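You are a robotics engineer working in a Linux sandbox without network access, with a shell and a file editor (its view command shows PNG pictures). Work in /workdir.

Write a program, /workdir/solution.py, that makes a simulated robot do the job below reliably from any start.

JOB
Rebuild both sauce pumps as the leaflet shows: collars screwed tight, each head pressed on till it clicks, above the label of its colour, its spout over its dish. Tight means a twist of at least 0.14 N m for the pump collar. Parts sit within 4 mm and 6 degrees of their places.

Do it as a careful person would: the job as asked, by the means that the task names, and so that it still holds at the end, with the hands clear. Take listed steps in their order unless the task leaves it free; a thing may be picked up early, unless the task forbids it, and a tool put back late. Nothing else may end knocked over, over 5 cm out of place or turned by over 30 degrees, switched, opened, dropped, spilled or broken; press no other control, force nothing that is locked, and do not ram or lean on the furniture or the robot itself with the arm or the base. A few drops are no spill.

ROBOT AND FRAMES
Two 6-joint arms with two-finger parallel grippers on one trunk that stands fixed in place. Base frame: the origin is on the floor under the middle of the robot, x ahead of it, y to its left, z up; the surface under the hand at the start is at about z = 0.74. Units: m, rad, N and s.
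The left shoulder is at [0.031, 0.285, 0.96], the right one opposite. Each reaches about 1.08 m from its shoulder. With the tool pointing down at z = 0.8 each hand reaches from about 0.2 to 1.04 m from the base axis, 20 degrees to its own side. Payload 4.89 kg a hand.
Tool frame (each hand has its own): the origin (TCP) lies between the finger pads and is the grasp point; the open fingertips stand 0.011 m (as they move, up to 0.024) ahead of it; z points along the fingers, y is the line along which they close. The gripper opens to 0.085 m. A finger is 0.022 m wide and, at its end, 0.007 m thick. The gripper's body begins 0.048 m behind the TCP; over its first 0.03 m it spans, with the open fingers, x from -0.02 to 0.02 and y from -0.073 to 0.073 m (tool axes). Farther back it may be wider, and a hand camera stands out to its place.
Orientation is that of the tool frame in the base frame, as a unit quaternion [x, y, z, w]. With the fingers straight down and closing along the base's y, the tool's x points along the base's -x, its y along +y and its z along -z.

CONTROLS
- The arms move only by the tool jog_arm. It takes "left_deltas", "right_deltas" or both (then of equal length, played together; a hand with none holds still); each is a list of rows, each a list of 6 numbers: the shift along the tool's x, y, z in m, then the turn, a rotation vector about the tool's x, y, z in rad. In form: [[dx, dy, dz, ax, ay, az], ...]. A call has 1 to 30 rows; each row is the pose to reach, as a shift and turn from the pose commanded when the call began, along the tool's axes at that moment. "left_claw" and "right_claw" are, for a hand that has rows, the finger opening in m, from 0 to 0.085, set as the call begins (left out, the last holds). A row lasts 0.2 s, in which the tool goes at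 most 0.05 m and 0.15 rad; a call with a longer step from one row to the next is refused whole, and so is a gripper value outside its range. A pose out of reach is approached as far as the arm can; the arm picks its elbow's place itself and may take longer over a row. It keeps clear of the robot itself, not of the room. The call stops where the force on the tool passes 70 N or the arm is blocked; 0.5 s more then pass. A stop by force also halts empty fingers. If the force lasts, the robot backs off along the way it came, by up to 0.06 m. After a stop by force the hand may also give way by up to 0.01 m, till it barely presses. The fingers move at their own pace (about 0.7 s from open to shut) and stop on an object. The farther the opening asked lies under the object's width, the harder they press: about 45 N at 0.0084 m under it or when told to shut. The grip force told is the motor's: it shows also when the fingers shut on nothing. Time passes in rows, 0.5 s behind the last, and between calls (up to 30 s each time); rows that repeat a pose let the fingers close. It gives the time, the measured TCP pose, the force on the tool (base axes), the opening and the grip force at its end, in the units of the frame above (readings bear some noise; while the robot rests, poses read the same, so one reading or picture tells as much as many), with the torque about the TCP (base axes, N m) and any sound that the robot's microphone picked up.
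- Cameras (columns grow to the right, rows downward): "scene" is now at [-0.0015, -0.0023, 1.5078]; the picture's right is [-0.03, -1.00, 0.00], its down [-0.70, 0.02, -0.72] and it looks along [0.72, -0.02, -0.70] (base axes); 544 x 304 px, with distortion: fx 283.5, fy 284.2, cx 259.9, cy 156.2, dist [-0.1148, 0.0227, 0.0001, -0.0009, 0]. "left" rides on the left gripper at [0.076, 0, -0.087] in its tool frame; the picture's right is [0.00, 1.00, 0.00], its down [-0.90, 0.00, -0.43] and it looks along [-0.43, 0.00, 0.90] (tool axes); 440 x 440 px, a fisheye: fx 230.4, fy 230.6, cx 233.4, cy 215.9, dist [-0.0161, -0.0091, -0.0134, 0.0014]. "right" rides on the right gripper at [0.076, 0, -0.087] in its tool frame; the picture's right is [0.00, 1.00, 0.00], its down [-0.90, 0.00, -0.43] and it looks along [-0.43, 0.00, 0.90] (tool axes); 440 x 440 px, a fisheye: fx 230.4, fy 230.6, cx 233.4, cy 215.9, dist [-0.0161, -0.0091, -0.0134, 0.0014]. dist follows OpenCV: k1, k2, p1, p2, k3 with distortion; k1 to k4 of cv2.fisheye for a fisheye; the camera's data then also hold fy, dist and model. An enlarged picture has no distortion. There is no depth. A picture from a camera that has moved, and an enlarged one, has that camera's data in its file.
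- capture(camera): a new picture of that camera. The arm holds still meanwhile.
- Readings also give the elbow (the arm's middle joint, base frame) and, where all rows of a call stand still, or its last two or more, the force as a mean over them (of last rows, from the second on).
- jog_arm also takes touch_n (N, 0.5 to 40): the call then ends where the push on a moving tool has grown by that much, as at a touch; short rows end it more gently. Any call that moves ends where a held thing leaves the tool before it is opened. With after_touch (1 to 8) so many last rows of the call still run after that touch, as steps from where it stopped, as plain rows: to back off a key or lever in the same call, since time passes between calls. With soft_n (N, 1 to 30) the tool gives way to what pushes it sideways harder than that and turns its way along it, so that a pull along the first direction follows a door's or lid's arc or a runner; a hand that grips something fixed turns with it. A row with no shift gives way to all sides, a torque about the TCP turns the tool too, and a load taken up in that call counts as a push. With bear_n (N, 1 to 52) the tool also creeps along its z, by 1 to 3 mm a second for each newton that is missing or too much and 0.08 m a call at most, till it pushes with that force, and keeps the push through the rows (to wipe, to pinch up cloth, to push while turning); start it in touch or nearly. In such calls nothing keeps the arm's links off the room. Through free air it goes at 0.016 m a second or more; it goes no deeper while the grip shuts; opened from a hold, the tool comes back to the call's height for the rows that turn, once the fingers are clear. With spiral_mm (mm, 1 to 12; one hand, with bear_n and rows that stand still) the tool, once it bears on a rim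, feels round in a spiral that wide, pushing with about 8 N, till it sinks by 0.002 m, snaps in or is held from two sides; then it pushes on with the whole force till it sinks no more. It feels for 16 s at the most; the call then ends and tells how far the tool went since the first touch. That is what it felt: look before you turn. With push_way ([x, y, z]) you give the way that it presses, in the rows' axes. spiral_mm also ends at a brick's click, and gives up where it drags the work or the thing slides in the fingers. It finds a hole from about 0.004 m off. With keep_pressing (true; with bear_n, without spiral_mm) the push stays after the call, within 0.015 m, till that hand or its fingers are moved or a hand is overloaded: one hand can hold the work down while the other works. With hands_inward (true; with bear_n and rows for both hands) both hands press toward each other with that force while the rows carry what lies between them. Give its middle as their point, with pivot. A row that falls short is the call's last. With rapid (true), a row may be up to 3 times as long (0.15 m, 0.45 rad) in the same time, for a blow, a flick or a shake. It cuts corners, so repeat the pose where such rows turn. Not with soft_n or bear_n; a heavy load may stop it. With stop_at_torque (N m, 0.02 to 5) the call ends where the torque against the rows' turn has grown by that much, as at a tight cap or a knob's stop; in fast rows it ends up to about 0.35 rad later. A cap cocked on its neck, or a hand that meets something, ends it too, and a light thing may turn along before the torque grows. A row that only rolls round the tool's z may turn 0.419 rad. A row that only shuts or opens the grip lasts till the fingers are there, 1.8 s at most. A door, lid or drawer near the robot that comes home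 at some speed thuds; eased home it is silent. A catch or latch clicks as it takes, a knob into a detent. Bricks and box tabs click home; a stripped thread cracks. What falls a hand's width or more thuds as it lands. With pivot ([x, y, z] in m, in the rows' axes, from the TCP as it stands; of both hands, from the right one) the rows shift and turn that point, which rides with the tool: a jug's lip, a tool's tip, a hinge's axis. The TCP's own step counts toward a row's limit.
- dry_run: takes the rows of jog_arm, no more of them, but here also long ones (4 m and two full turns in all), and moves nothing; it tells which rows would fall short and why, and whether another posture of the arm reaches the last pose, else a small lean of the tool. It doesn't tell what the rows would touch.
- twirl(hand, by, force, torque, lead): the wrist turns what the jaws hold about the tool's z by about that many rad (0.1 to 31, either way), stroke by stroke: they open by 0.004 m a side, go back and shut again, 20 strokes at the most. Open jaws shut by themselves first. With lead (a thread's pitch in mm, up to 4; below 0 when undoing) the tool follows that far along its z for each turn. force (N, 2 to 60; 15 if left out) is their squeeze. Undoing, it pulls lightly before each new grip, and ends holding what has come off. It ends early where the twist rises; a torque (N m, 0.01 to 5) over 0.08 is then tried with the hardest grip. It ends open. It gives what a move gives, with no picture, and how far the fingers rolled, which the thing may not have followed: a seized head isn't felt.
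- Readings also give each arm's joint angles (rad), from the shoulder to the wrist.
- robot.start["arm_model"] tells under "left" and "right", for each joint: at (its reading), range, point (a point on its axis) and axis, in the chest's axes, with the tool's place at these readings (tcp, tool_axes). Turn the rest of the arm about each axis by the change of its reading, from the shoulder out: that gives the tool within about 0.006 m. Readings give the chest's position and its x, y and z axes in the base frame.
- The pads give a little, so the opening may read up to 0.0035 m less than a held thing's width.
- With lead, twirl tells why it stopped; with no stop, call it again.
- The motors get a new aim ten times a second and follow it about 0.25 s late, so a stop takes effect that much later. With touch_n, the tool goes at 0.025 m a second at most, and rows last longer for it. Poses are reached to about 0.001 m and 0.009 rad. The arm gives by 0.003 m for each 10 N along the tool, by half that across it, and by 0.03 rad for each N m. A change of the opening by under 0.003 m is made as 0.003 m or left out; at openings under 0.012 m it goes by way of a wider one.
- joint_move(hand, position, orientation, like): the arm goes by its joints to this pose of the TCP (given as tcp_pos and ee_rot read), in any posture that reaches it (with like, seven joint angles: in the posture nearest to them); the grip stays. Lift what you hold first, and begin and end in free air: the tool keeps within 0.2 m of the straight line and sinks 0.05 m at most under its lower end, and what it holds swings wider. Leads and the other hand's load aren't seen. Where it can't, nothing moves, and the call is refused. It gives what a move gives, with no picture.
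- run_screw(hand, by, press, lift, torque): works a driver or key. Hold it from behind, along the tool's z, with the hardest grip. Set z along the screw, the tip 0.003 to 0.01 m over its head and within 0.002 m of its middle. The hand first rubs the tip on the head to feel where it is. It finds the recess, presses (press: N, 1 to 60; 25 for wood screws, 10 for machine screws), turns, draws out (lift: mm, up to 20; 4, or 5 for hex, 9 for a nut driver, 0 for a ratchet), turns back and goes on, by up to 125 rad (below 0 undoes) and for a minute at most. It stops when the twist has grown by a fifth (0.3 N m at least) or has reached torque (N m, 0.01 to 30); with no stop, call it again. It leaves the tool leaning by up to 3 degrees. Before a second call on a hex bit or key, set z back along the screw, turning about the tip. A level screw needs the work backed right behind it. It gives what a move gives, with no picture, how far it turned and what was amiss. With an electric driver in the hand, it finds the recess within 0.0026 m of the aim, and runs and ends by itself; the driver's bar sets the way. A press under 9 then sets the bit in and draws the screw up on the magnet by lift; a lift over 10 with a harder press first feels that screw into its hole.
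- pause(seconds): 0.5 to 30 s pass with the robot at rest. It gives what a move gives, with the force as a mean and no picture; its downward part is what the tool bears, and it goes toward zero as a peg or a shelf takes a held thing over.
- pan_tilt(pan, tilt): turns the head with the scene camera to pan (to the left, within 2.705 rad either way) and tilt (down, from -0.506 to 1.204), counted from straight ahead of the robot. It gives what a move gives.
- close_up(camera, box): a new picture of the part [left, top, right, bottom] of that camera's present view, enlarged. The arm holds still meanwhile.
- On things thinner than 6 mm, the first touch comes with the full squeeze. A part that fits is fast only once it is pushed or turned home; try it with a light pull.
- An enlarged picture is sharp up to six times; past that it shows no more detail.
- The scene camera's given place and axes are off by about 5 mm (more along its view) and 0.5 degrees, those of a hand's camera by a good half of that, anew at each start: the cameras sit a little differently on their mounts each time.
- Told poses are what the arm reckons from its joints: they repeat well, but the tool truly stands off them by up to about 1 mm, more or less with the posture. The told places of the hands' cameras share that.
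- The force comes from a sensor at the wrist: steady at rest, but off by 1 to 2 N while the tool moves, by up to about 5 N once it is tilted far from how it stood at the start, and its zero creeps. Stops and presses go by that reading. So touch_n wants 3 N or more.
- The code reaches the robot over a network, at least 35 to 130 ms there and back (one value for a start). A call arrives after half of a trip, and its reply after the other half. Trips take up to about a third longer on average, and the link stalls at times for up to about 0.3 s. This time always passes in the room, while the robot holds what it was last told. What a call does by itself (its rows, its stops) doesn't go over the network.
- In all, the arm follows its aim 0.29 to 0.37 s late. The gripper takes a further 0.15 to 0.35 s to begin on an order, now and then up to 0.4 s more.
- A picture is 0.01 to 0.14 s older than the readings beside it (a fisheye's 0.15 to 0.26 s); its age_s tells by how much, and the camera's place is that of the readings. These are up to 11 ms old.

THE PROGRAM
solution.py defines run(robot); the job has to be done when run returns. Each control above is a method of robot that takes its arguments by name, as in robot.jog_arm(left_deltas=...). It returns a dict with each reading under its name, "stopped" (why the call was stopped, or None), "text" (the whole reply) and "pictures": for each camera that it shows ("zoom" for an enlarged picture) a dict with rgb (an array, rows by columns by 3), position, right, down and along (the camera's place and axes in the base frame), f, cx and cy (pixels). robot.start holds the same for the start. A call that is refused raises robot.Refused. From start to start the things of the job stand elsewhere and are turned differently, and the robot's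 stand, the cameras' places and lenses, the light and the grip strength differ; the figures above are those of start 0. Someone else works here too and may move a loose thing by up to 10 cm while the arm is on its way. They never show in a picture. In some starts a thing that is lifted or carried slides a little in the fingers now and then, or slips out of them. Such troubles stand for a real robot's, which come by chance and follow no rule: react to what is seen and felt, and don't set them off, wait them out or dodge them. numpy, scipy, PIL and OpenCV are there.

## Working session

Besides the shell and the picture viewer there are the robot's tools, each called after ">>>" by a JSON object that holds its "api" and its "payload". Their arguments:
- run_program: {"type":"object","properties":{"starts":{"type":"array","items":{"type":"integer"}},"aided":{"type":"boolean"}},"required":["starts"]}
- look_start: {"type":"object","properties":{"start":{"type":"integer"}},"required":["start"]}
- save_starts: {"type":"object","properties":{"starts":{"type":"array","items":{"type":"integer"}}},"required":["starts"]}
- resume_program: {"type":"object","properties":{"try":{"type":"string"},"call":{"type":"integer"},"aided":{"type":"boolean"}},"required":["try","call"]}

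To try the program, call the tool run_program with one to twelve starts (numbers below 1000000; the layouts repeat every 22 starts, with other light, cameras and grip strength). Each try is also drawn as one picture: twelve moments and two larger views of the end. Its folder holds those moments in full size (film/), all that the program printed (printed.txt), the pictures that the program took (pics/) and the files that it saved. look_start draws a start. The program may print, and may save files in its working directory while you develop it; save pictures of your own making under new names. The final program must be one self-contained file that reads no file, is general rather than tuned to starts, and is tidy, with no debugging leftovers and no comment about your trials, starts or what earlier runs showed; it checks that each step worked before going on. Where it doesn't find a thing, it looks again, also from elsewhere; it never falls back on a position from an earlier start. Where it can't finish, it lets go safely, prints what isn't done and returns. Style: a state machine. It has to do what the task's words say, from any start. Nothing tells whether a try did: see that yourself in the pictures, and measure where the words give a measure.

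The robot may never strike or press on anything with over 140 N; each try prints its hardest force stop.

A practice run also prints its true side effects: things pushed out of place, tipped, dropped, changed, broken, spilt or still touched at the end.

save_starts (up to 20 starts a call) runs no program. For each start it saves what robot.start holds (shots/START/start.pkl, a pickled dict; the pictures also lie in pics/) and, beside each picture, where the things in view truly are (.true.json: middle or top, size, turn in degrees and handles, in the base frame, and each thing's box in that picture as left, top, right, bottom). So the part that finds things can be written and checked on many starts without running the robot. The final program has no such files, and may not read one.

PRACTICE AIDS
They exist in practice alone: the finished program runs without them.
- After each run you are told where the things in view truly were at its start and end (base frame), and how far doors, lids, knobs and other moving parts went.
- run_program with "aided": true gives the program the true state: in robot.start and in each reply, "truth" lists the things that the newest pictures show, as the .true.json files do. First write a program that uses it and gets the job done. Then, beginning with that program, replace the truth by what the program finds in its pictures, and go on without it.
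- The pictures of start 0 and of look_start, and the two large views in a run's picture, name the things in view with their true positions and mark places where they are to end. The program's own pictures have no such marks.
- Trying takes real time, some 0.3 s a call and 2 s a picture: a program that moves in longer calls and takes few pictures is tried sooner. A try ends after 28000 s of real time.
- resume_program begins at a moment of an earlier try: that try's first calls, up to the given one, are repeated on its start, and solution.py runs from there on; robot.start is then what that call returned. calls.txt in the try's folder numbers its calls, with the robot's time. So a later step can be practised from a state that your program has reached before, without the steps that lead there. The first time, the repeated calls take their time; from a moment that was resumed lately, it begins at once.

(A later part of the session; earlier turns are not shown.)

```bash
cd /workdir && cat src/i_job.py
```

```text
# ---------------------------------------------------------------------------------------------
# The job
# ---------------------------------------------------------------------------------------------

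State = enum.Enum("State", "CALIBRATE SURVEY CHOOSE READ_LABELS MAKE_ROOM APPROACH GRIP SLIDE CARRY AIM INSERT "
                           "RELEASE INSPECT TIGHTEN TURN PRESS RECOVER FINISH DONE")

GOOD_MATCH = 0.225
HOVER = 0.012
PINCH = 10 * MM
COLLAR_TORQUE = 0.22
THREAD_PITCH_MM = 3.0
PRESS_FORCES = (20.0, 32.0, 42.0, 50.0, 56.0)
ARM_GIVE = 0.5 * MM
MOST_TROUBLES = 14
MOST_MOVES = 14
NUDGES = np.array([(1.5, 0), (-3, 0), (4.5, 0), (-6, 0), (3, 1.5), (0, -3)]) * MM
TWISTS = (0.1, -0.2, 0.3, -0.4, 0.5, -0.6)
MOUTHS = {"stand": (0.0, 0.13), "lid": (10.8 * MM, 0.085), "barrel": (122 * MM, 0.04), "piston": (89.3 * MM, 0.05)}
LABEL = oblong((-36, 36), (-11, 11), 0, 8)[:, :3]


class Job:
    """The state machine. Each state is a method that does one step and names the next state."""

    def __init__(self, robot):
        self.robot = robot
        self.hands = {name: Hand(robot, name) for name in HANDS}
        self.world = World()
        self.planner = Planner(self.world, {name: hand.arm for name, hand in self.hands.items()})
        self.plan, self.taken, self.fastening, self.sights = None, None, None, []
        self.calibrated, self.labels_read, self.slipped = False, False, False
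        self.rounds, self.troubles, self.moves, self.tries = 0, 0, 0, Counter()

    def run(self):
        state = State.CALIBRATE
        while state is not State.DONE:
            try:
                state = getattr(self, state.name.lower())()
            except (Trouble, self.robot.Refused) as trouble:
                self.setback(trouble)
                state = State.DONE if state is State.FINISH or self.troubles > 2 * MOST_TROUBLES else State.RECOVER
        missing = [str(seat) for seat in self.world.seats if not seat.done]
        print("Not done: " + ", ".join(missing) if missing else "Both pumps are rebuilt.")

    # Helpers

    def setback(self, reason):
        """Note a step that has to be done again, with another grasp."""
        print(f"Setback: {reason}.")
        self.troubles += 1
        if self.plan:
            self.planner.failures[self.plan.hand, self.taken or self.plan.grasp] += 1
        return State.CHOOSE

    @property
    def hand(self):
        return self.hands[self.plan.hand]

    def again(self, state, limit, reason):
        """Repeat a state, unless that has been done too often for the present plan."""
        self.tries[state] += 1
        if self.tries[state] > limit:
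            raise Trouble(reason)
        return state

    def cloud(self):
        return self.world.cloud(*[self.plan.thing] if self.taken else [])

    def route(self, hand, goal):
        way = hand.name, hand.tool, goal, hand.body(), self.cloud()
        carrying = self.taken and hand is self.hand and distance(hand.tool, goal) > 0.1
        corners = carrying and self.planner.low_route(*way) or self.planner.route(*way)
        if corners is None:
            raise Trouble(f"the {hand.name} hand has no free way")
        hand.move(*corners)

    def park(self, hand):
        if not hand.is_at(park_pose(hand)):
            self.route(hand, park_pose(hand))

    def travel(self, hand, goal):
        for other in self.hands.values():
            if other is not hand:
                self.park(other)
        self.route(hand, goal)

    def sweep(self, stop):
        """Bring both hands to one of the survey's stops and tell the points that they look at."""
        stops = {hand: survey_stops(hand, self.rounds)[stop] for hand in self.hands.values()}
        stopped = jog({hand: hand.path([tool], 0.07, 0.25) for hand, (_, tool) in stops.items()}, rapid=True)["stopped"]
        if stopped:
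            raise Trouble(f"the arms were stopped: {stopped}")
        return [(hand, target) for hand, (target, _) in stops.items()]

    def look_from(self, eye, target, points, hands):
        """A picture from a given place, by the first of the hands that gets there."""
        for hand in hands:
            tool = self.planner.viewpoint(hand, eye, target)
            if tool is not None:
                self.travel(hand, tool)
                return hand.look(points)
        return None

    def look_round(self, stand):
        """Views from above of what may lie on, beside or behind the stand."""
        views = []
        for dx, dy in ((0.15, 0.1), (0.15, -0.1), (-0.05, -0.15), (-0.05, 0.15)):
            target = np.array([*stand.centre()[:2] + (dx, dy), TABLE])
            hands = sorted(self.hands.values(), key=lambda hand: length(hand.arm.base - target))
            area = place(pose(target), circle(170, 0, 8)[:, :3])
            views.append(self.look_from(target + 0.4 * UP, target - (dx / 2, dy / 2, 0), area, hands))
        return [view for view in views if view]

    def find_again(self, thing, rise=0.0, fallen=False, elsewhere=()):
        """Fit a thing from where the hand is. One that has fallen, does not show well or has its spout to be
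        checked is looked at from other places too."""
        hand, skin, others = self.hand, thing.skin(), self.world.others(thing)
        play, rise = 4 * MM, max(rise / 2, 1.5 * MM)

        def best_fit(views, play, rise):
            guesses = [Thing(thing.kind, at, None) for at in (thing.pose, *elsewhere)]
            fits = [locate(guess, views, others, play, rise, fallen) for guess in guesses]
            return max(fits, key=lambda fit: fit.score)

        near = skin[length(skin - hand.tool[:3, 3]) < 0.16]
        views = [hand.look(near if len(near) else skin)]
        fit = best_fit(views, play, rise)
        towards = unit((hand.arm.base - thing.centre()) * (1, 1, 0))
        on_rod = "head" in thing.kind.name and thing.pose[2, 3] > TABLE + RIM
        for bearing in (0.8, -0.8):
            if fit.match < GOOD_MATCH or (fallen or on_rod) and len(views) < 2:
                eye = thing.centre() + place(turn_z(bearing), towards) * 0.08 + UP * (0.2 + thing.kind.radius)
                view = self.look_from(eye, thing.centre(), skin, [hand])
                if view:
                    views.append(view)
                    fit = best_fit(views, 1.5 * play, 2 * rise)
                    if fit.match < GOOD_MATCH:
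                        fit = best_fit([view], 1.5 * play, 2 * rise)
        if fit.match < GOOD_MATCH:
            self.world.doubt(thing)
            raise Trouble(f"the {thing.kind.name} is not where it was")
        return fit.pose

    def take_grasp(self, grasp):
        self.plan = self.plan._replace(grasp=grasp)
        self.hand.load = self.plan.thing.shape.solids.moved(inverse(grasp.tool))

    def held_pose(self):
        return self.hand.tool @ inverse(self.plan.grasp.tool)

    def grips(self):
        return self.hand.squeeze > 6.0 and abs(self.hand.width - self.plan.grasp.width) < 5 * MM

    def is_threaded(self):
        """Whether the part in the hand is down on its rod, where it may cling to the pump."""
        seat, held = self.plan.seat, self.held_pose()
        return (seat and seat.fastens() and length((held - self.plan.goal)[:2, 3]) < 0.01
                and held[2, 3] < min(seat.height + 0.02, seat.entry - 4 * MM))

    def check_grip(self):
        if not self.grips():
            raise Trouble(f"the {self.plan.thing.kind.name} is not in the fingers")

    def let_go(self):
        reply = self.hand.set_opening(self.plan.grasp.opening)
        self.hand.load, self.taken = NOTHING, None
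        return reply

    def hover(self):
        """The tool pose that holds the part just above its goal."""
        plan = self.plan
        entry = plan.seat.entry if plan.seat else plan.goal[2, 3] + 0.01
        return at_height(plan.goal, entry + HOVER) @ plan.grasp.tool

    def guide(self):
        """The thing that shows the way into the seat, the pose of its mouth, and how much of it to look at."""
        seat = self.plan.seat
        thing = seat.guide.part if seat.guide else self.world.stand
        height, span = MOUTHS[thing.kind.name]
        return thing, thing.pose @ (lift(height) if seat.guide else seat.offset), span

    def sight_pose(self):
        """A pose near the hover from which the camera sees much of the guide, past the part in the hand."""
        hand, (thing, mouth, span) = self.hand, self.guide()
        points = place(thing.pose, thing.shape.edges[:, :3])
        points = points[length(points - mouth[:3, 3]) < span] + MM * UP
        fixed = solids_of(self.world.others(self.plan.thing), mouth[:3, 3], span).grown(-MM)
        hover, cloud, options = self.hover(), self.cloud(), []
        for x, y, z in itertools.product((-0.06, -0.03, 0, 0.03, 0.06), (-0.06, -0.03, 0, 0.03, 0.06), (0.01, 0.04)):
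            tool = pose((x, y, z)) @ hover
            camera = tool @ hand.mount
            shown = ~(fixed + (hand.fingers() + hand.load).moved(tool).grown(2 * MM)).hide(camera[:3, 3], points)
            shown &= unit(local(camera, points))[:, 2] > 0.75
            used = sum(length(view.eye - camera[:3, 3]) < 0.035 for view in self.sights)
            options.append((2 * length((x, y, z)) + used - shown.mean(), tool, points[shown]))
        for _, tool, shown in sorted(options, key=lambda option: option[0]):
            if len(shown) and self.planner.is_clear(hand.name, [tool], hand.body(), cloud, 8 * MM):
                return tool, shown
        raise Trouble(f"there is no view of the {thing.kind.name}")

    def measure_grasp(self, view):
        """Fit the part in the fingers, as last known or else slid and swung between them; False if it does not show."""
        hand, grasp, kind = self.hand, copy.copy(self.plan.grasp), self.plan.thing.kind
        pivot = hand.tool @ lift(fingertips(grasp.width) - 8 * MM)
        spin = 0.008 if kind.period == ROUND or kind.name == "lid" else 0.04
        best = None
        for start, play, swing, gain in ((grasp, 0.7 * MM, 0.004, 0.0), (self.taken, 2.5 * MM, 0.05, 0.08),
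                                         (self.taken, 6 * MM, 0.2, 0.2)):
            fit = fit_kind(kind, hand.tool @ inverse(start.tool), [view], (play, 0.3 * MM, play, 0.006, swing, spin),
                           pivot, NOTHING, max(3 * MM, 2.5 * play))
            if fit.match >= (best.match + gain if best else GOOD_MATCH):
                best = fit
        if best:
            grasp.tool = inverse(best.pose) @ hand.tool
            self.take_grasp(grasp)
        return best is not None

    def measure_guide(self):
        """Fit the guide to the sights taken and set the goal over its mouth; False if it does not show."""
        thing, mouth, span = self.guide()
        around = solids_of(self.world.others(thing, self.plan.thing), mouth[:3, 3], span)
        sway = 0.03 if thing.kind.name == "piston" else 0.003
        spin = 0.0 if thing.kind.period == ROUND else 0.03
        guess = turned_about(mouth[:3, 3], between(thing.pose[:3, 2], UP)) @ thing.pose
        guess = at_height(guess, self.plan.seat.guide.height if self.plan.seat.guide else TABLE)
        fit = Fit(thing.shape, guess, self.sights, (2.5 * MM, 2.5 * MM, 0.7 * MM, sway, sway, spin), mouth, around)
        if fit.match < GOOD_MATCH:
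            return False
        if thing is self.world.stand:
            self.world.move_stand(fit.pose)
        thing.pose = fit.pose
        plan, mouth = self.plan, self.guide()[1]
        keyed = thing if plan.thing.kind.name == "barrel" else self.world.stand
        period = plan.thing.kind.period
        twist = wrap(heading(keyed.pose) - heading(plan.goal), period) if period else 0.0
        self.plan = plan._replace(goal=pose((*mouth[:2, 3], plan.seat.height)) @ turn_z(heading(plan.goal) + twist))
        return True

    # States

    def calibrate(self):
        """Find each camera's true place on its hand from the edges of the open fingers."""
        views = {hand: [] for hand in self.hands.values()}
        for stop in (1, 0):
            for hand, _ in self.sweep(stop):
                if hand.width < WIDE_OPEN - MM:
                    hand.set_opening(WIDE_OPEN)
                for side in (1, -1):
                    pad = place(hand.tool, PAD_EDGES[:, :3] * (1, side, 1))
                    views[hand].append(View(hand.picture(pad, 0.015), hand.mount))
        self.rounds += 1
        shifts = 3 * MM, 3 * MM, 4 * MM
        for hand in views:
            rough = Fit(OPEN_PADS, np.eye(4), views[hand], (*shifts, 0.005, 0.005, 0.005), hand.mount, reach=10 * MM)
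            fine = Fit(OPEN_PADS, rough.pose, views[hand], (*shifts, 0.015, 0.015, 0.015), reach=1.5 * MM)
            if fine.match < GOOD_MATCH:
                raise Trouble(f"the {hand.name} camera does not show its fingers well")
            hand.mount = inverse(fine.pose) @ hand.mount
        self.calibrated, self.rounds = True, 0
        return State.SURVEY

    def survey(self):
        """Look over the whole table: find all that is not in its seat, and see that the dishes are still in theirs."""
        world = self.world
        for hand in self.hands.values() if world.things else ():
            self.park(hand)
        views = [hand.look(target[None], 0.185) for stop in range(8) for hand, target in self.sweep(stop)]
        self.rounds += 1
        views += self.look_round(world.stand) if world.fallen else []
        search = Search(views, (0.5, -0.78), (1.3, 0.78))
        world.top = search.table_top()
        known = []
        if world.seated():
            fit = locate(world.stand, views, world.things, 3 * MM)
            found = [fit] if fit.match >= GOOD_MATCH else search.find(KINDS["stand"], [], 1, world)
            if not found:
                raise Trouble("the stand is not to be seen")
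            world.move_stand(found[0].pose)
            known = [world.stand, *world.seated()]
        known = search.complete(known, world)
        if not any(thing.kind.name == "stand" for thing in known):
            raise Trouble("the stand is not to be seen")
        world.things = known
        for seat in (seat for seat in world.seats if seat.step == DISH_STEP and seat.done):
            fit = locate(seat.part, views, known, 3 * MM)
            seat.part.pose = fit.pose
            if fit.match < GOOD_MATCH or not world.sits_in(seat.part, seat):
                self.setback(f"the {seat} has been knocked out of its ring")
                others = world.others(seat.part)
                seat.part, seat.done = None, False
                world.fallen.add(seat.kind)
                world.things = search.complete(others, world)
        for seat, part in itertools.product(world.waiting(), world.loose()):
            if part.kind is seat.kind and (seat.fastens() or seat.step == DISH_STEP) and world.sits_in(part, seat):
                seat.part, seat.done = part, not seat.fastens()
        return State.CHOOSE

    def choose(self):
        """Decide on the next move, in the order of the leaflet."""
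< truncated lines 301-311 >
        self.moves += 1
        if self.moves > MOST_MOVES:
            self.setback(f"the {waiting[0]} comes no nearer to its place")
        self.fastening, self.slipped = self.plan.thing if self.plan and loose else None, False
        self.tries.clear()
        return State.APPROACH if self.plan else State.MAKE_ROOM

    def make_room(self):
        """No grasp will do. If two searches agree on a part's place, pull the stand away from it or push it clear."""
        world, waiting = self.world, self.world.waiting()
        parts = [part for part in world.loose() if any(part.kind is seat.kind for seat in waiting)]
        for part in (part for part in parts if world.trust(part) < 0):
            if world.stand.solids().gap(part.skin(), 0.12) < 0.12:
                self.plan = self.planner.stand_move(part)
            if self.plan:
                return State.APPROACH
            stroke = self.planner.shove(part)
            if stroke:
                hand = self.hands[stroke.hand]
                hand.set_opening(0.0)
                self.travel(hand, backed(stroke.start))
                hand.feel(stroke.start, stroke.end)
                hand.move(backed(hand.tool))
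                return State.SURVEY
        world.doubt(*parts)
        world.fallen.update(seat.kind for seat in waiting)
        raise Trouble(f"there is no way to fit the {waiting[0]}")

    def read_labels(self):
        """Look at the stand's front and give the red head to the pump with the red label."""
        stand = self.world.stand
        labels = {side: place(stand.pose @ pose(np.array([56 * side, -31, 75]) * MM) @ turn_x(QUARTER), LABEL)
                  for side in (1, -1)}
        hands = sorted(self.hands.values(), key=lambda hand: length(hand.arm.base - stand.centre()))
        for eye in place(stand.pose, [(x, y, 0.34) for y in (-0.16, -0.12, -0.09) for x in (0, 0.06, -0.06)]):
            view = self.look_from(eye, stand.centre(), stand.skin(), hands)
            if view:
                fit = locate(stand, [view], self.world.things, 4 * MM)
                if fit.match < GOOD_MATCH:
                    raise Trouble("the stand is not where it was")
                self.world.move_stand(fit.pose)
                redness = {side: np.median(view.sample(view.image, points[None])[0] @ (1, -1, 0))
                           for side, points in labels.items()}
                if abs(redness[1] - redness[-1]) > 0.3:
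                    for seat in (seat for seat in self.world.seats if seat.step == HEAD_STEP):
                        seat.kind = KINDS["red head" if redness[seat.side] > redness[-seat.side] else "cream head"]
                    self.labels_read = True
                    return State.CHOOSE
        raise Trouble("the labels cannot be read")

    def approach(self):
        """Stop short of the thing and measure its place from there."""
        plan, hand = self.plan, self.hand
        if hand.width > plan.grasp.opening + 3 * MM:
            hand.set_opening(plan.grasp.opening)
        self.travel(hand, backed(plan.thing.pose @ plan.grasp.tool))
        if hand.width < plan.grasp.opening - 2 * MM:
            hand.set_opening(plan.grasp.opening)
        fallen = plan.thing.kind in self.world.fallen and plan.thing in self.world.loose()
        found = self.find_again(plan.thing, fallen=fallen)
        if plan.thing is self.world.stand:
            self.world.move_stand(found)
        plan.thing.pose = found
        if self.planner.picker(plan.thing).cost(plan.hand, plan.grasp) == math.inf:
            return State.CHOOSE
        if distance(hand.tool, backed(found @ plan.grasp.tool)) > 0.015:
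            self.route(hand, backed(found @ plan.grasp.tool))
        return State.GRIP

    def spout_error(self):
        return wrap(heading(self.world.stand.pose) - heading(self.plan.thing.pose))

    def grip(self):
        """Feel down to the thing and close the fingers on it, no further than a firm grip needs."""
        plan, hand = self.plan, self.hand
        tool = plan.thing.pose @ plan.grasp.tool
        if hand.feel(backed(tool), tool) and length(hand.tool[:3, 3] - tool[:3, 3]) > 2 * MM:
            hand.move(backed(hand.tool, 0.03))
            return self.again(State.APPROACH, 1, f"the fingers meet something near the {plan.thing.kind.name}")
        if plan.seat and plan.seat.part and plan.thing.kind.name == "collar":
            return State.TIGHTEN
        hand.set_opening(max(0.0, plan.grasp.width - PINCH))
        self.check_grip()
        if plan.thing is self.world.stand:
            return State.SLIDE
        if plan.seat and plan.seat.part:
            return State.TURN
        self.taken = plan.grasp
        self.take_grasp(plan.grasp)
        hand.move(self.planner.lift_off(hand.name, hand.tool, hand.body(), self.cloud()))
        return State.CARRY

    def slide(self):
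        """Pull the stand along the table, and on by as much as the arm gives."""
        hand, stand = self.hand, self.world.stand
        start, shift = hand.tool, (self.plan.goal[:3, 3] - stand.pose[:3, 3]) * (1, 1, 0)
        jog({hand: hand.path([pose(shift + 5 * MM * unit(shift)) @ start], 0.008)})
        self.world.move_stand(hand.tool @ inverse(start) @ stand.pose)
        self.let_go()
        hand.move(backed(hand.tool))
        return State.SURVEY

    def carry(self):
        """Bring the part near its goal, and look at the seat and the part before they come close."""
        self.check_grip()
        self.sights = []
        if self.plan.seat:
            self.sight()
            self.notice_slide()
        return State.AIM

    def sight(self):
        hand = self.hand
        for _ in range(3):
            tool, points = self.sight_pose()
            self.travel(hand, tool)
            self.check_grip()
            self.sights.append(hand.look(points))
            self.sights[-1].blockers += hand.load.moved(hand.tool)
            if self.measure_guide():
                return
        raise Trouble(f"the place for the {self.plan.seat} is not to be seen")

    def notice_slide(self):
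        """Take note if the part has slid so far down in the fingers that it could strike its seat."""
        grasp, held = self.plan.grasp, self.held_pose()
        self.measure_grasp(self.hand.look(place(held, self.plan.thing.shape.skin)))
        if self.held_pose()[2, 3] > held[2, 3] - HOVER / 2:
            self.take_grasp(grasp)

    def aim(self):
        """Hold the part over its goal and measure how it sits in the fingers."""
        hand = self.hand
        self.travel(hand, self.hover())
        self.check_grip()
        points = place(self.held_pose(), self.plan.thing.shape.skin)
        view = hand.look(np.vstack([points, self.guide()[1][:3, 3]]) if self.plan.seat else points)
        if not self.measure_grasp(view) and self.plan.seat and self.plan.seat.fastens():
            raise Trouble(f"the {self.plan.thing.kind.name} sits askew in the fingers")
        if self.plan.seat:
            view.blockers += hand.load.moved(hand.tool)
            self.sights = self.sights[:1] + [view]
            self.measure_guide()
        if hand.is_at(self.hover()):
            return State.INSERT
        return self.again(State.AIM, 4, "the part does not stay put in the fingers")

    def insert(self):
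        """Lower the part until it rests. Give way to what pushes it aside; twist a flange that lands on the tabs."""
        plan, hand = self.plan, self.hand
        seat, rest = plan.seat, plan.goal[2, 3]
        height = let_go_height(seat, plan.goal, plan.goal @ plan.grasp.tool, plan.grasp.width) if seat else rest
        depth = height - 4 * MM if height == rest else height
        corners = [self.hover(), at_height(plan.goal, depth) @ plan.grasp.tool]
        across = unit(hand.tool[:3, 1] * (1, 1, 0))
        before, nudges, twists = hand.force, iter(NUDGES @ np.array([np.cross(UP, across), across])), iter(TWISTS)
        for _ in range(len(NUDGES) + 1):
            hand.feel(*corners)
            self.check_grip()
            held, push = self.held_pose(), (hand.force - before) * (1, 1, 0)
            if held[2, 3] < height + (2.2 * MM if seat else 6 * MM):
                return State.PRESS if seat and seat.step == HEAD_STEP else State.RELEASE
            if seat and seat.kind.name == "barrel" and held[2, 3] < height + TAB_HEIGHT + 0.01:
                aside = turned_about(held[:3, 3], turn_z(next(twists, 0.0)))
            else:
                aside = pose(unit(push) * 0.7 * MM if length(push) > 1.0 else next(nudges, (0, 0, 0)))
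            raised = lift(2 * MM) @ hand.tool
            corners = [raised, aside @ raised, aside @ lift(depth - held[2, 3]) @ hand.tool]
        if self.is_threaded():
            return State.PRESS if seat.step == HEAD_STEP else State.RELEASE
        hand.move(at_height(hand.tool, self.hover()[2, 3]))
        return self.again(State.CARRY, 2, f"the {plan.thing.kind.name} does not go down")

    def press(self):
        """Push the head down its rod, harder by stages, until it clicks."""
        hand, seat = self.hand, self.plan.seat
        rest, down = hand.force[2], -hand.tool[2, :3] * (0.67, 0.67, 1.0)

        def push(force):
            goal = hand.tool @ pose(down * ARM_GIVE * (force + rest - hand.force[2]))
            return jog({hand: hand.path([goal], 2 * MM)})["text"]

        for force in PRESS_FORCES:
            if "snap" in push(force) or self.held_pose()[2, 3] < seat.home + MM:
                push(PRESS_FORCES[0])
                break
        push(1.0)
        return State.RELEASE

    def turn(self):
        """Turn a head that is on its rod until the spout is over the dish."""
        self.hand.move(turned_about(self.plan.thing.pose[:3, 3], turn_z(self.spout_error())) @ self.hand.tool)
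        return State.PRESS

    def tighten(self):
        """Screw the collar down until it takes the twist; back it off if it binds too early."""
        hand, seat = self.hand, self.plan.seat
        if seat.fastened:
            hand.read(self.robot.twirl(hand=hand.name, by=-3.0, force=30.0, lead=-THREAD_PITCH_MM))
        seat.fastened = False
        for _ in range(3):
            if not seat.fastened:
                reply = self.robot.twirl(hand=hand.name, by=18.0, force=15.0, torque=COLLAR_TORQUE,
                                         lead=THREAD_PITCH_MM)
                hand.read(reply)
                seat.fastened = "torque asked" in (reply["stopped"] or "")
        self.slipped = not seat.fastened
        if seat.fastened:
            seat.part.pose = at_height(seat.part.pose, seat.home)
        hand.move(backed(hand.tool))
        return State.INSPECT

    def release(self):
        plan, hand = self.plan, self.hand
        self.slipped = not self.grips()
        falls = plan.thing.kind.name in IN_BORE or self.slipped
        plan.thing.pose = at_height(self.held_pose(), plan.goal[2, 3]) if falls else self.held_pose()
        if plan.seat:
            plan.seat.part = plan.thing
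        self.let_go()
        hand.move(backed(hand.tool))
        if is_upright(plan.goal):
            return State.INSPECT
        self.world.fallen.add(plan.thing.kind)
        return State.SURVEY

    def inspect(self):
        """See that the part has stayed where it was put, and whether it is home."""
        part, seat = self.plan.thing, self.plan.seat
        if seat is None:
            part.pose = self.find_again(part)
            return State.CHOOSE
        seat.part = None
        if part.kind.name in IN_BORE:
            if not self.shows_in_bore(seat):
                self.world.fallen.add(part.kind)
                raise Trouble(f"the {seat} is not in the barrel")
            seat.done = True
        else:
            try:
                landings = self.world.landings(seat) if self.slipped else ()
                part.pose = self.find_again(part, seat.height - seat.home, self.slipped, landings)
            except Trouble:
                self.world.fallen.add(part.kind)
                raise
            if not self.world.sits_in(part, seat):
                return self.setback(f"the {seat} sits askew")
            seat.done = (part.pose[2, 3] < seat.home + 4.5 * MM and (seat.step != COLLAR_STEP or seat.fastened)
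                         and (seat.step != HEAD_STEP or abs(self.spout_error()) < 0.052))
        seat.part = part
        if seat.done:
            self.troubles, self.moves = 0, 0
        return State.CHOOSE if seat.done or part is not self.fastening else self.setback(f"the {seat} is not home")

    def shows_in_bore(self, seat):
        """Look down the barrel. Its floor is black; the ball lights up the middle, and the spring hides the rest."""
        mouth = seat.guide.part.pose @ lift(MOUTHS["barrel"][0])
        hands = sorted(self.hands.values(), key=lambda hand: hand is not self.hand)
        view = self.look_from(mouth[:3, 3] + 0.13 * UP, mouth[:3, 3], mouth[None, :3, 3], hands)
        if view is None:
            raise Trouble("there is no view down the barrel")
        floor = pose((*mouth[:2, 3], TABLE + 45 * MM))
        middle, ring = (np.median(view.sample(view.image, place(floor, circle(radius, 0, 32)[None, :, :3])))
                        for radius in (4, 11))
        return (middle - ring > 0.35) == (seat.kind.name == "ball")

    def recover(self):
        """Empty the hand safely, then look at everything anew or give up."""
        if self.plan:
            plan, hand = self.plan, self.hand
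            hand.read(self.robot.pause(seconds=1.0))
            if self.taken and self.grips() and not self.is_threaded():
                self.tries[State.RECOVER] += 1
                if self.tries[State.RECOVER] <= 2:
                    self.tries = Counter({State.RECOVER: self.tries[State.RECOVER]})
                    held = Picker([plan.grasp], lambda name, _: 0.0 if name == plan.hand else math.inf)
                    elsewhere = self.planner.to_table(plan.thing, held) if self.tries[State.RECOVER] > 1 else None
                    self.plan = elsewhere or plan._replace(goal=plan.thing.pose, seat=None)
                    return State.CARRY
                hand.feel(lift(TABLE - hand.body().moved(hand.tool).bottom()) @ hand.tool, force=4.0)
            if self.taken:
                self.world.fallen.add(plan.thing.kind)
                if plan.seat and length((self.held_pose() - plan.goal)[:2, 3]) < 0.01:
                    return State.RELEASE
            self.let_go()
            self.plan = None
            if hand.body().moved(hand.tool).gap(self.cloud(), 0.02) < 0.02:
                hand.move(backed(hand.tool))
        if self.troubles > MOST_TROUBLES:
            return State.FINISH
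        return State.SURVEY if self.calibrated else State.CALIBRATE

    def finish(self):
        for hand in self.hands.values():
            self.park(hand)
        return State.DONE


def run(robot):
    Job(robot).run()
```

```bash
cd /workdir && sed -n 296,315p src/i_job.py && cat src/f_search.py
```

```text
                seat.part, seat.done = part, not seat.fastens()
        return State.CHOOSE

    def choose(self):
        """Decide on the next move, in the order of the leaflet."""
        world, planner = self.world, self.planner
        waiting = world.waiting()
        if not waiting or self.troubles > MOST_TROUBLES:
            return State.FINISH
        loose = [seat for seat in waiting if seat.part]
        if not planner.works_at(world.stand.pose) and not world.seated():
            self.plan = planner.stand_move()
        elif not self.labels_read:
            return State.READ_LABELS
        else:
            self.plan = planner.fastening(loose[0]) if loose else planner.next_move(waiting)
        self.moves += 1
        if self.moves > MOST_MOVES:
            self.setback(f"the {waiting[0]} comes no nearer to its place")
        self.fastening, self.slipped = self.plan.thing if self.plan and loose else None, False
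# ---------------------------------------------------------------------------------------------
# Searching the table
# ---------------------------------------------------------------------------------------------

CHANNELS = ("edge 0", "edge 45", "edge 90", "edge 135", "blue", "dark", "light", "red", "wiry", "spot", "glint")
CELL, LAYER = 2 * MM, 4 * MM
FARTHEST = 1.2
SURE, FAIR, FAINT = 0.46, 0.35, 0.2


class Overhead:
    """A view redrawn as seen straight down from its eye, with one value per channel and cell."""

    def __init__(self, view):
        corners = np.array([(u, v, view.focal) for u in (0, 440) for v in (0, 440)]) - [*view.centre, 0]
        rays = corners @ view.camera[:3, :3].T
        self.eye, self.height = view.eye, view.eye[2] - TABLE
        ground = view.eye[:2] + np.clip(rays[:, :2] / np.maximum(-rays[:, 2:], 1e-6), -1.6, 1.6) * self.height
        self.low = ground.min(axis=0)
        xs, ys = (np.arange(low, high, CELL / 2) for low, high in zip(self.low, ground.max(axis=0)))
        points = np.stack(np.broadcast_arrays(xs[:, None], ys[None], TABLE), axis=-1)
        smooth = 0.3 * CELL * view.focal / self.height
        image = view.sample(cv2.GaussianBlur(view.image, (0, 0), smooth), points)
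        valid = view.covers(points) & ~self._blocked(view, points)
        warmth = image[..., 0] - image[..., 2]
        blue = np.median(image[valid & (warmth < np.percentile(warmth[valid], 5) + 0.2)], axis=0)
        warmth, brightness = warmth - (blue[0] - blue[2]), image.mean(axis=2) - blue.mean()
        gx, gy = np.gradient(cv2.GaussianBlur(image, (0, 0), 0.7), axis=(0, 1))
        power = (gx ** 2 + gy ** 2).sum(axis=2)
        ridge = power / (cv2.dilate(power, np.ones((3, 3))) + 0.03 ** 2)
        cos, sin = (cv2.GaussianBlur(part.sum(axis=2) * ridge / (power + 1e-9), (0, 0), 1.1) * 1.8
                    for part in (gy ** 2 - gx ** 2, -2 * gx * gy))
        ground_colour = cv2.medianBlur((image * 45).astype(np.uint8), 35) / np.float32(45)
        neutral = np.minimum(ramp(warmth, 0.1, 0.28), ramp(warmth, 0.95, 0.7))
        channels = [cos, sin, -cos, -sin, ramp(warmth, 0.2, 0.1), np.minimum(neutral, ramp(brightness, 0.0, -0.2)),
                    np.minimum(neutral, ramp(brightness, -0.2, 0.05)), ramp(warmth, 0.6, 0.9),
                    ramp(cv2.GaussianBlur(np.minimum(np.sqrt(power), 0.12), (0, 0), 2.5), 0.02, 0.07),
                    ramp(length(cv2.GaussianBlur(image, (0, 0), 2) - ground_colour), 0.05, 0.2),
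                    ramp(cv2.dilate(brightness - cv2.medianBlur(brightness, 5), np.ones((5, 5))), 0.04, 0.16)]
        self.values = (np.clip(np.dstack(channels), -1, 1) * 100 * valid[..., None]).astype(np.int8)
        self.valid = valid.astype(np.int8)

    @staticmethod
    def _blocked(view, points):
        coarse = points[::6, ::6]
        hidden = view.blockers.grown(2 * MM).hide(view.eye, coarse.reshape(-1, 3)).reshape(coarse.shape[:2])
        return np.kron(hidden, np.ones((6, 6), bool))[:points.shape[0], :points.shape[1]]

    def cells(self, axis, coordinates, height):
        """Which of the coordinates, at a height over the table, fall on which rows or columns."""
        spread = (coordinates - self.eye[axis]) * self.height / max(self.height - height, 1e-3)
        index = np.rint((self.eye[axis] + spread - self.low[axis]) / (CELL / 2)).astype(int)
        inside = np.flatnonzero((index >= 0) & (index < self.valid.shape[axis]))
        return (slice(inside[0], inside[-1] + 1) if len(inside) else slice(0, 0)), index[inside]


def ramp(values, low, high):
    return np.clip((values - low) * (2 / (high - low)) - 1, -1, 1)


class Search:
    """Finds things in a set of views: templates on stacked layers propose, edge fits decide."""

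    def __init__(self, views, low, high):
        self.views, self.overheads = views, [Overhead(view) for view in views]
        self.xs, self.ys = (np.arange(a, b, CELL) for a, b in zip(low, high))
        self.layers = {}

    def layer(self, level):
        if level not in self.layers:
            total = np.zeros((len(self.xs), len(self.ys), len(CHANNELS)), np.int16)
            count = np.zeros(total.shape[:2], np.int16)
            for overhead in self.overheads:
                rows, i = overhead.cells(0, self.xs, level * LAYER)
                columns, j = overhead.cells(1, self.ys, level * LAYER)
                total[rows, columns] += overhead.values[i][:, j]
                count[rows, columns] += overhead.valid[i][:, j]
            mean = (total / (count[..., None] + np.float32(0.2))).astype(np.int8)
            self.layers[level] = np.moveaxis(mean, 2, 0).copy()
        return self.layers[level]

    def marks(self, shape, rest):
        """Points of a resting shape that show from above: colour marks, then level edges with their bearings."""
        above = View({"rgb": np.zeros((440, 440, 3)), "f": 2000, "cx": 220, "cy": 220}, lift(3.0) @ POINTING_DOWN)
        points, tangents, _ = above.outline(shape, rest, NOTHING)
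        level = np.abs(tangents[:, 2]) < 0.4
        stride = 1 + level.sum() // 90
        coloured = [(point, CHANNELS.index(name))
                    for name, points in shape.colours.items() for point in place(rest, points)]
        return coloured, points[level][::stride], np.arctan2(tangents[level, 1], tangents[level, 0])[::stride]

    def footprint(self, clouds, margin):
        """The cells that lie under any of the clouds of points, grown or shrunk by a margin."""
        mask = np.zeros((len(self.xs), len(self.ys)), np.uint8)
        for cloud in clouds:
            cells = (cloud[:, 1::-1] - (self.ys[0], self.xs[0])) / CELL
            cv2.fillConvexPoly(mask, cv2.convexHull(cells.astype(np.int32)), 1)
        return (cv2.dilate if margin > 0 else cv2.erode)(mask, np.ones((1 + 2 * round(abs(margin) / CELL),) * 2)) > 0

    def propose(self, kind, rest, period, allowed, number):
        """The best few poses for one way of resting, with their merits."""
        coloured, points, bearings = self.marks(kind.shape, rest)
        anchor, anchor_channel = coloured[0]
        stride = 2 if kind.radius > 0.075 else 1
        likely = allowed & (self.layer(round(anchor[2] / LAYER))[anchor_channel] > (-30 if period else -101))
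        cells = np.argwhere(likely[::stride, ::stride]) * stride
        angles = np.linspace(0, period, max(1, round(period * kind.radius / (1.5 * CELL * stride))), endpoint=False)
        marks = [(point, np.full(len(angles), channel), 0.3 / len(coloured)) for point, channel in coloured]
        marks += [(point, np.rint((bearing + angles) / (math.pi / 4)).astype(int) % 4, 0.7 / len(points))
                  for point, bearing in zip(points, bearings)]
        shares = 1 + len(cells) * len(angles) // 500000
        sifted = [self.sift(cells[share::shares], angles, anchor, marks, 4000 // shares) for share in range(shares)]
        i, j, k, merit = map(np.concatenate, zip(*sifted))
        found = []
        while len(found) < number and len(merit):
            best = merit.argmax()
            at = pose((self.xs[i[best]], self.ys[j[best]], 0)) @ turn_z(angles[k[best]]) @ pose((*-anchor[:2], TABLE))
            found.append(Thing(kind, at @ rest, float(merit[best])))
            keep = ((np.hypot(i - i[best], j - j[best]) > 5 * stride)
                    | (np.abs(wrap(angles[k] - angles[k[best]], max(period, QUARTER))) > 0.5))
            i, j, k, merit = i[keep], j[keep], k[keep], merit[keep]
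        return found

    def sift(self, cells, angles, anchor, marks, enough):
        """Try the marks one by one on all cells and angles, and drop the worse candidates on the way."""
        i, j = np.repeat(cells.T, len(angles), axis=1)
        k, merit = np.tile(np.arange(len(angles)), len(cells)), np.zeros(len(i), np.float32)
        for done, index in enumerate(np.random.default_rng(0).permutation(len(marks)), 1):
            point, channels, weight = marks[index]
            offset = np.rint(np.exp(1j * angles) * complex(*(point - anchor)[:2]) / CELL)
            rows = np.clip(i + offset.real.astype(int)[k], 0, len(self.xs) - 1)
            columns = np.clip(j + offset.imag.astype(int)[k], 0, len(self.ys) - 1)
            merit += self.layer(round(point[2] / LAYER))[channels[k], rows, columns] * np.float32(weight / 100)
            if done % 8 == 0 and len(merit) > enough:
                keep = np.argpartition(-merit, len(merit) // 4)[:len(merit) // 4]
                i, j, k, merit = i[keep], j[keep], k[keep], merit[keep]
        return i, j, k, merit

    def table_top(self):
        """The outline of the blue table top."""
        blue = (self.layer(0)[CHANNELS.index("blue")] > 30).astype(np.uint8)
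        labels = cv2.connectedComponents(cv2.morphologyEx(blue, cv2.MORPH_OPEN, np.ones((7, 7))))[1]
        sizes = np.bincount(labels[labels > 0])
        cells = cv2.convexHull(np.argwhere(sizes[labels] > sizes.max() / 10).astype(np.int32))[:, 0]
        return cells * CELL + (self.xs[0], self.ys[0])

    def proposals(self, kind, rest, period, known, number, world):
        """Likely poses for one way of resting: on the table or a rack, and for a fallen kind on or over any deck."""
        fallen, overhang = kind in world.fallen, 5 * MM if is_upright(rest) else -5 * MM
        reach = self.footprint([world.top], 0.025 if is_upright(rest) else -6 * MM)
        reach &= (self.xs < (2.0 if kind.radius > 0.1 else FARTHEST))[:, None]
        large = [thing.skin() for thing in known if thing.kind.radius > 0.075 and "rack" not in thing.kind.name]
        free = reach & ~self.footprint(large, -0.008)
        racks = [deck for thing in known if "rack" in thing.kind.name for deck in thing.decks()]

        def on_level(height, allowed, decks):
            return [thing for thing in self.propose(kind, lift(height) @ rest, period, allowed, 20)
                    if inset(world.top, thing.centre()) > -overhang and fits_in(thing, known, 0.35 if fallen else 0.08)
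                    and (share_on(thing, decks) > 0.05 if decks else share_on(thing, racks) < 0.7)][:2 + number]

        low = on_level(0.0, free, []) + on_level(8 * MM, free & self.footprint(racks, 0.04), racks)
        high = [thing for other in known if fallen for deck in other.decks() for rise in (0.0, 10 * MM)
                for thing in on_level(deck[:, 2].mean() - TABLE + rise, self.footprint([deck], 0.03), [deck])[:1]]
        return low + sorted(high, key=lambda thing: -thing.score)[:4]

    def confirm(self, proposal, known, world):
        """The proposed thing after a fit to the views. A hint has no merit of its own, and may sit in a seat."""
        fallen = proposal.kind in world.fallen
        views = [view for view in self.views if view.covers(proposal.skin()[::7]).mean() > 0.3]
        fit = locate(proposal, views, known, 3 * MM, fallen=fallen)
        score = fit.score if proposal.score is None else (fit.score + proposal.score) / 2
        thing = Thing(proposal.kind, fit.pose, score + world.trust(proposal))
        return [thing] if proposal.score is None or fits_in(thing, known, 0.3 if fallen else 0.08) else []

    def find(self, kind, known, number, world):
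        """Up to that many things of a kind, best first, that take no known thing's place."""
        fallen = kind in world.fallen
        hints = [Thing(kind, at, None) for at in world.hints(kind)] if fallen else []
        candidates, found = [thing for hint in hints for thing in self.confirm(hint, known, world)], []
        for rest, period in (rest for rest in kind.rests if fallen or not is_upside_down(rest[0])):
            for proposal in self.proposals(kind, rest, period, known, number, world):
                candidates += self.confirm(proposal, known, world)
            found = []
            for thing in sorted(candidates, key=lambda thing: -thing.score):
                if len(found) < number and fits_in(thing, found, 0.08):
                    found.append(thing)
            if len(found) == number and found[-1].score > SURE and not fallen:
                break
        return found

    def complete(self, known, world):
        """The known things and all others that show. Faint parts come last, so that they take no clear one's place."""
        known = list(known)
        for least, kind in itertools.product((FAIR, FAINT), KINDS.values()):
            number = kind.number - sum(thing.kind is kind for thing in known)
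            found = self.find(kind, known, number, world) if number else []
            known += [thing for thing in found if thing.score > (FAINT if kind.radius > 0.1 else least)]
        return known


def inset(outline, point):
    """How far a point lies inside an outline, seen from above."""
    return cv2.pointPolygonTest(outline[:, :2].astype(np.float32), (float(point[0]), float(point[1])), True)


def share_on(thing, decks):
    """How much of a thing's foot is over one of the decks."""
    skin = thing.skin()
    foot = skin[skin[:, 2] < skin[:, 2].min() + 2 * MM]
    foot = foot[::1 + len(foot) // 40]
    return max((np.mean([inset(deck, point) > -2 * MM for point in foot]) for deck in decks), default=0.0)


def fits_in(thing, others, share):
    """Whether no more than a share of a thing would run through the others."""
    near = solids_of(others, thing.centre(), thing.kind.radius)
    return (near.distance(place(thing.pose, thing.shape.core)) < 0).mean() < share


def fit_kind(kind, guess, views, *setting):
    """The best fit from a guess. A barrel's flange, a head's spout and a spring's wire are tried in several turns."""
    twists = (0.0, kind.twist, -kind.twist) if kind.twist and abs(guess[2, 2]) > 0.7 else (0.0,)
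    close = views and all(length(view.eye - guess[:3, 3]) < 0.3 for view in views)
    shapes = COILS if kind.name == "spring" and close else [kind.shape]
    fits = [(twist, Fit(shape, guess @ turn_z(twist), views, *setting)) for shape in shapes for twist in twists]
    return max(fits, key=lambda option: option[1].score - 0.02 * bool(option[0]))[1]


def fit_resting(thing, views, around, play, rise, fallen):
    """Fit a thing that rests on something, from near its known pose. A fallen one may lean, or be the other way up."""
    kind, centre = thing.kind, thing.centre()
    on_end = abs(thing.pose[2, 2]) > 0.8
    spin = 0.0 if kind.period == ROUND and on_end else min(0.15, 1.5 * play / kind.radius)
    pivot = pose((centre[0], centre[1], thing.solids().bottom()))
    resting = (play, play, rise, kind.sway, kind.sway, spin), pivot, around, 2 * play
    leaning = (play, play, 4 * MM, 0.2, 0.2, spin), pose(centre), around, 3 * play
    fits = [(0.0, fit_kind(kind, thing.pose, views, *resting))]
    if fallen and kind.sway:
        fits.append((0.06, fit_kind(kind, thing.pose, views, *leaning)))
        if on_end and any(is_upside_down(rest) for rest, _ in kind.rests):
            fits.append((0.02, fit_kind(kind, thing.pose @ turned_about(kind.centre, turn_y(HALF)), views, *resting)))
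    return max(fits, key=lambda option: option[1].score - option[0])[1]


def find_spout(at, views, around):
    """The twist of a head that best puts its spout on a narrow bar, no bluer than what lies beside it, and the
    support for that: from -1 where the views show no bar, over 0 where they show nothing, to 1."""
    twists = np.linspace(-HALF, HALF, 240, endpoint=False)
    middles = np.array([place(at @ turn_z(twist), SPOUT) for twist in twists])
    votes, counts = np.zeros(len(twists)), np.zeros(len(twists))
    for view in views:
        across = unit(np.cross(middles[:, -1:] - middles[:, :1], view.eye - middles))
        points = middles[:, :, None] + across[:, :, None] * np.array([[-8], [8], [-2], [0], [2]]) * MM
        colours = view.sample(cv2.GaussianBlur(view.image, (0, 0), 0.8), points.reshape(len(twists), -1, 3))
        left, right, inside = np.split(colours.reshape(points.shape), [1, 2], axis=2)
        steps = inside - left, inside - right
        steely = np.minimum(*(step[..., 0] - step[..., 2] for step in steps)) > -0.2
        contrast = np.sqrt(np.maximum((steps[0] * steps[1]).sum(axis=3) * steely, 0)).max(axis=2)
        hidden = (KNOB.moved(at) + view.blockers + around).grown(2 * MM).hide(view.eye, middles.reshape(-1, 3))
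        shown = view.covers(middles) & ~hidden.reshape(contrast.shape)
        votes += (ramp(contrast, 0.08, 0.25) * shown).sum(axis=1)
        counts += shown.sum(axis=1)
    support = sum(np.roll(votes / (counts + 6), step) for step in (-1, 0, 1)) / 3
    best = (support + 0.45 * (np.abs(twists) < 0.2)).argmax()
    return twists[best], support[best]


def locate(thing, views, others, play, rise=1.5 * MM, fallen=False):
    """Fit a thing among the others. A head's knob fits whichever way it points, so its spout is sought all round."""
    around = solids_of([other for other in others if other is not thing], thing.centre(), thing.kind.radius + 0.1)
    fit = fit_resting(thing, views, around, play, rise, fallen)
    if "head" in thing.kind.name and abs(fit.pose[2, 2]) > 0.7:
        twist, support = find_spout(fit.pose, views, around)
        if abs(twist) > 0.2:
            fit = fit_resting(Thing(thing.kind, fit.pose @ turn_z(twist), None), views, around, play, rise, fallen)
        fit.score += 0.2 * min(support - 0.2, 0.0)
        fit.match *= support > -0.15
    return fit
```

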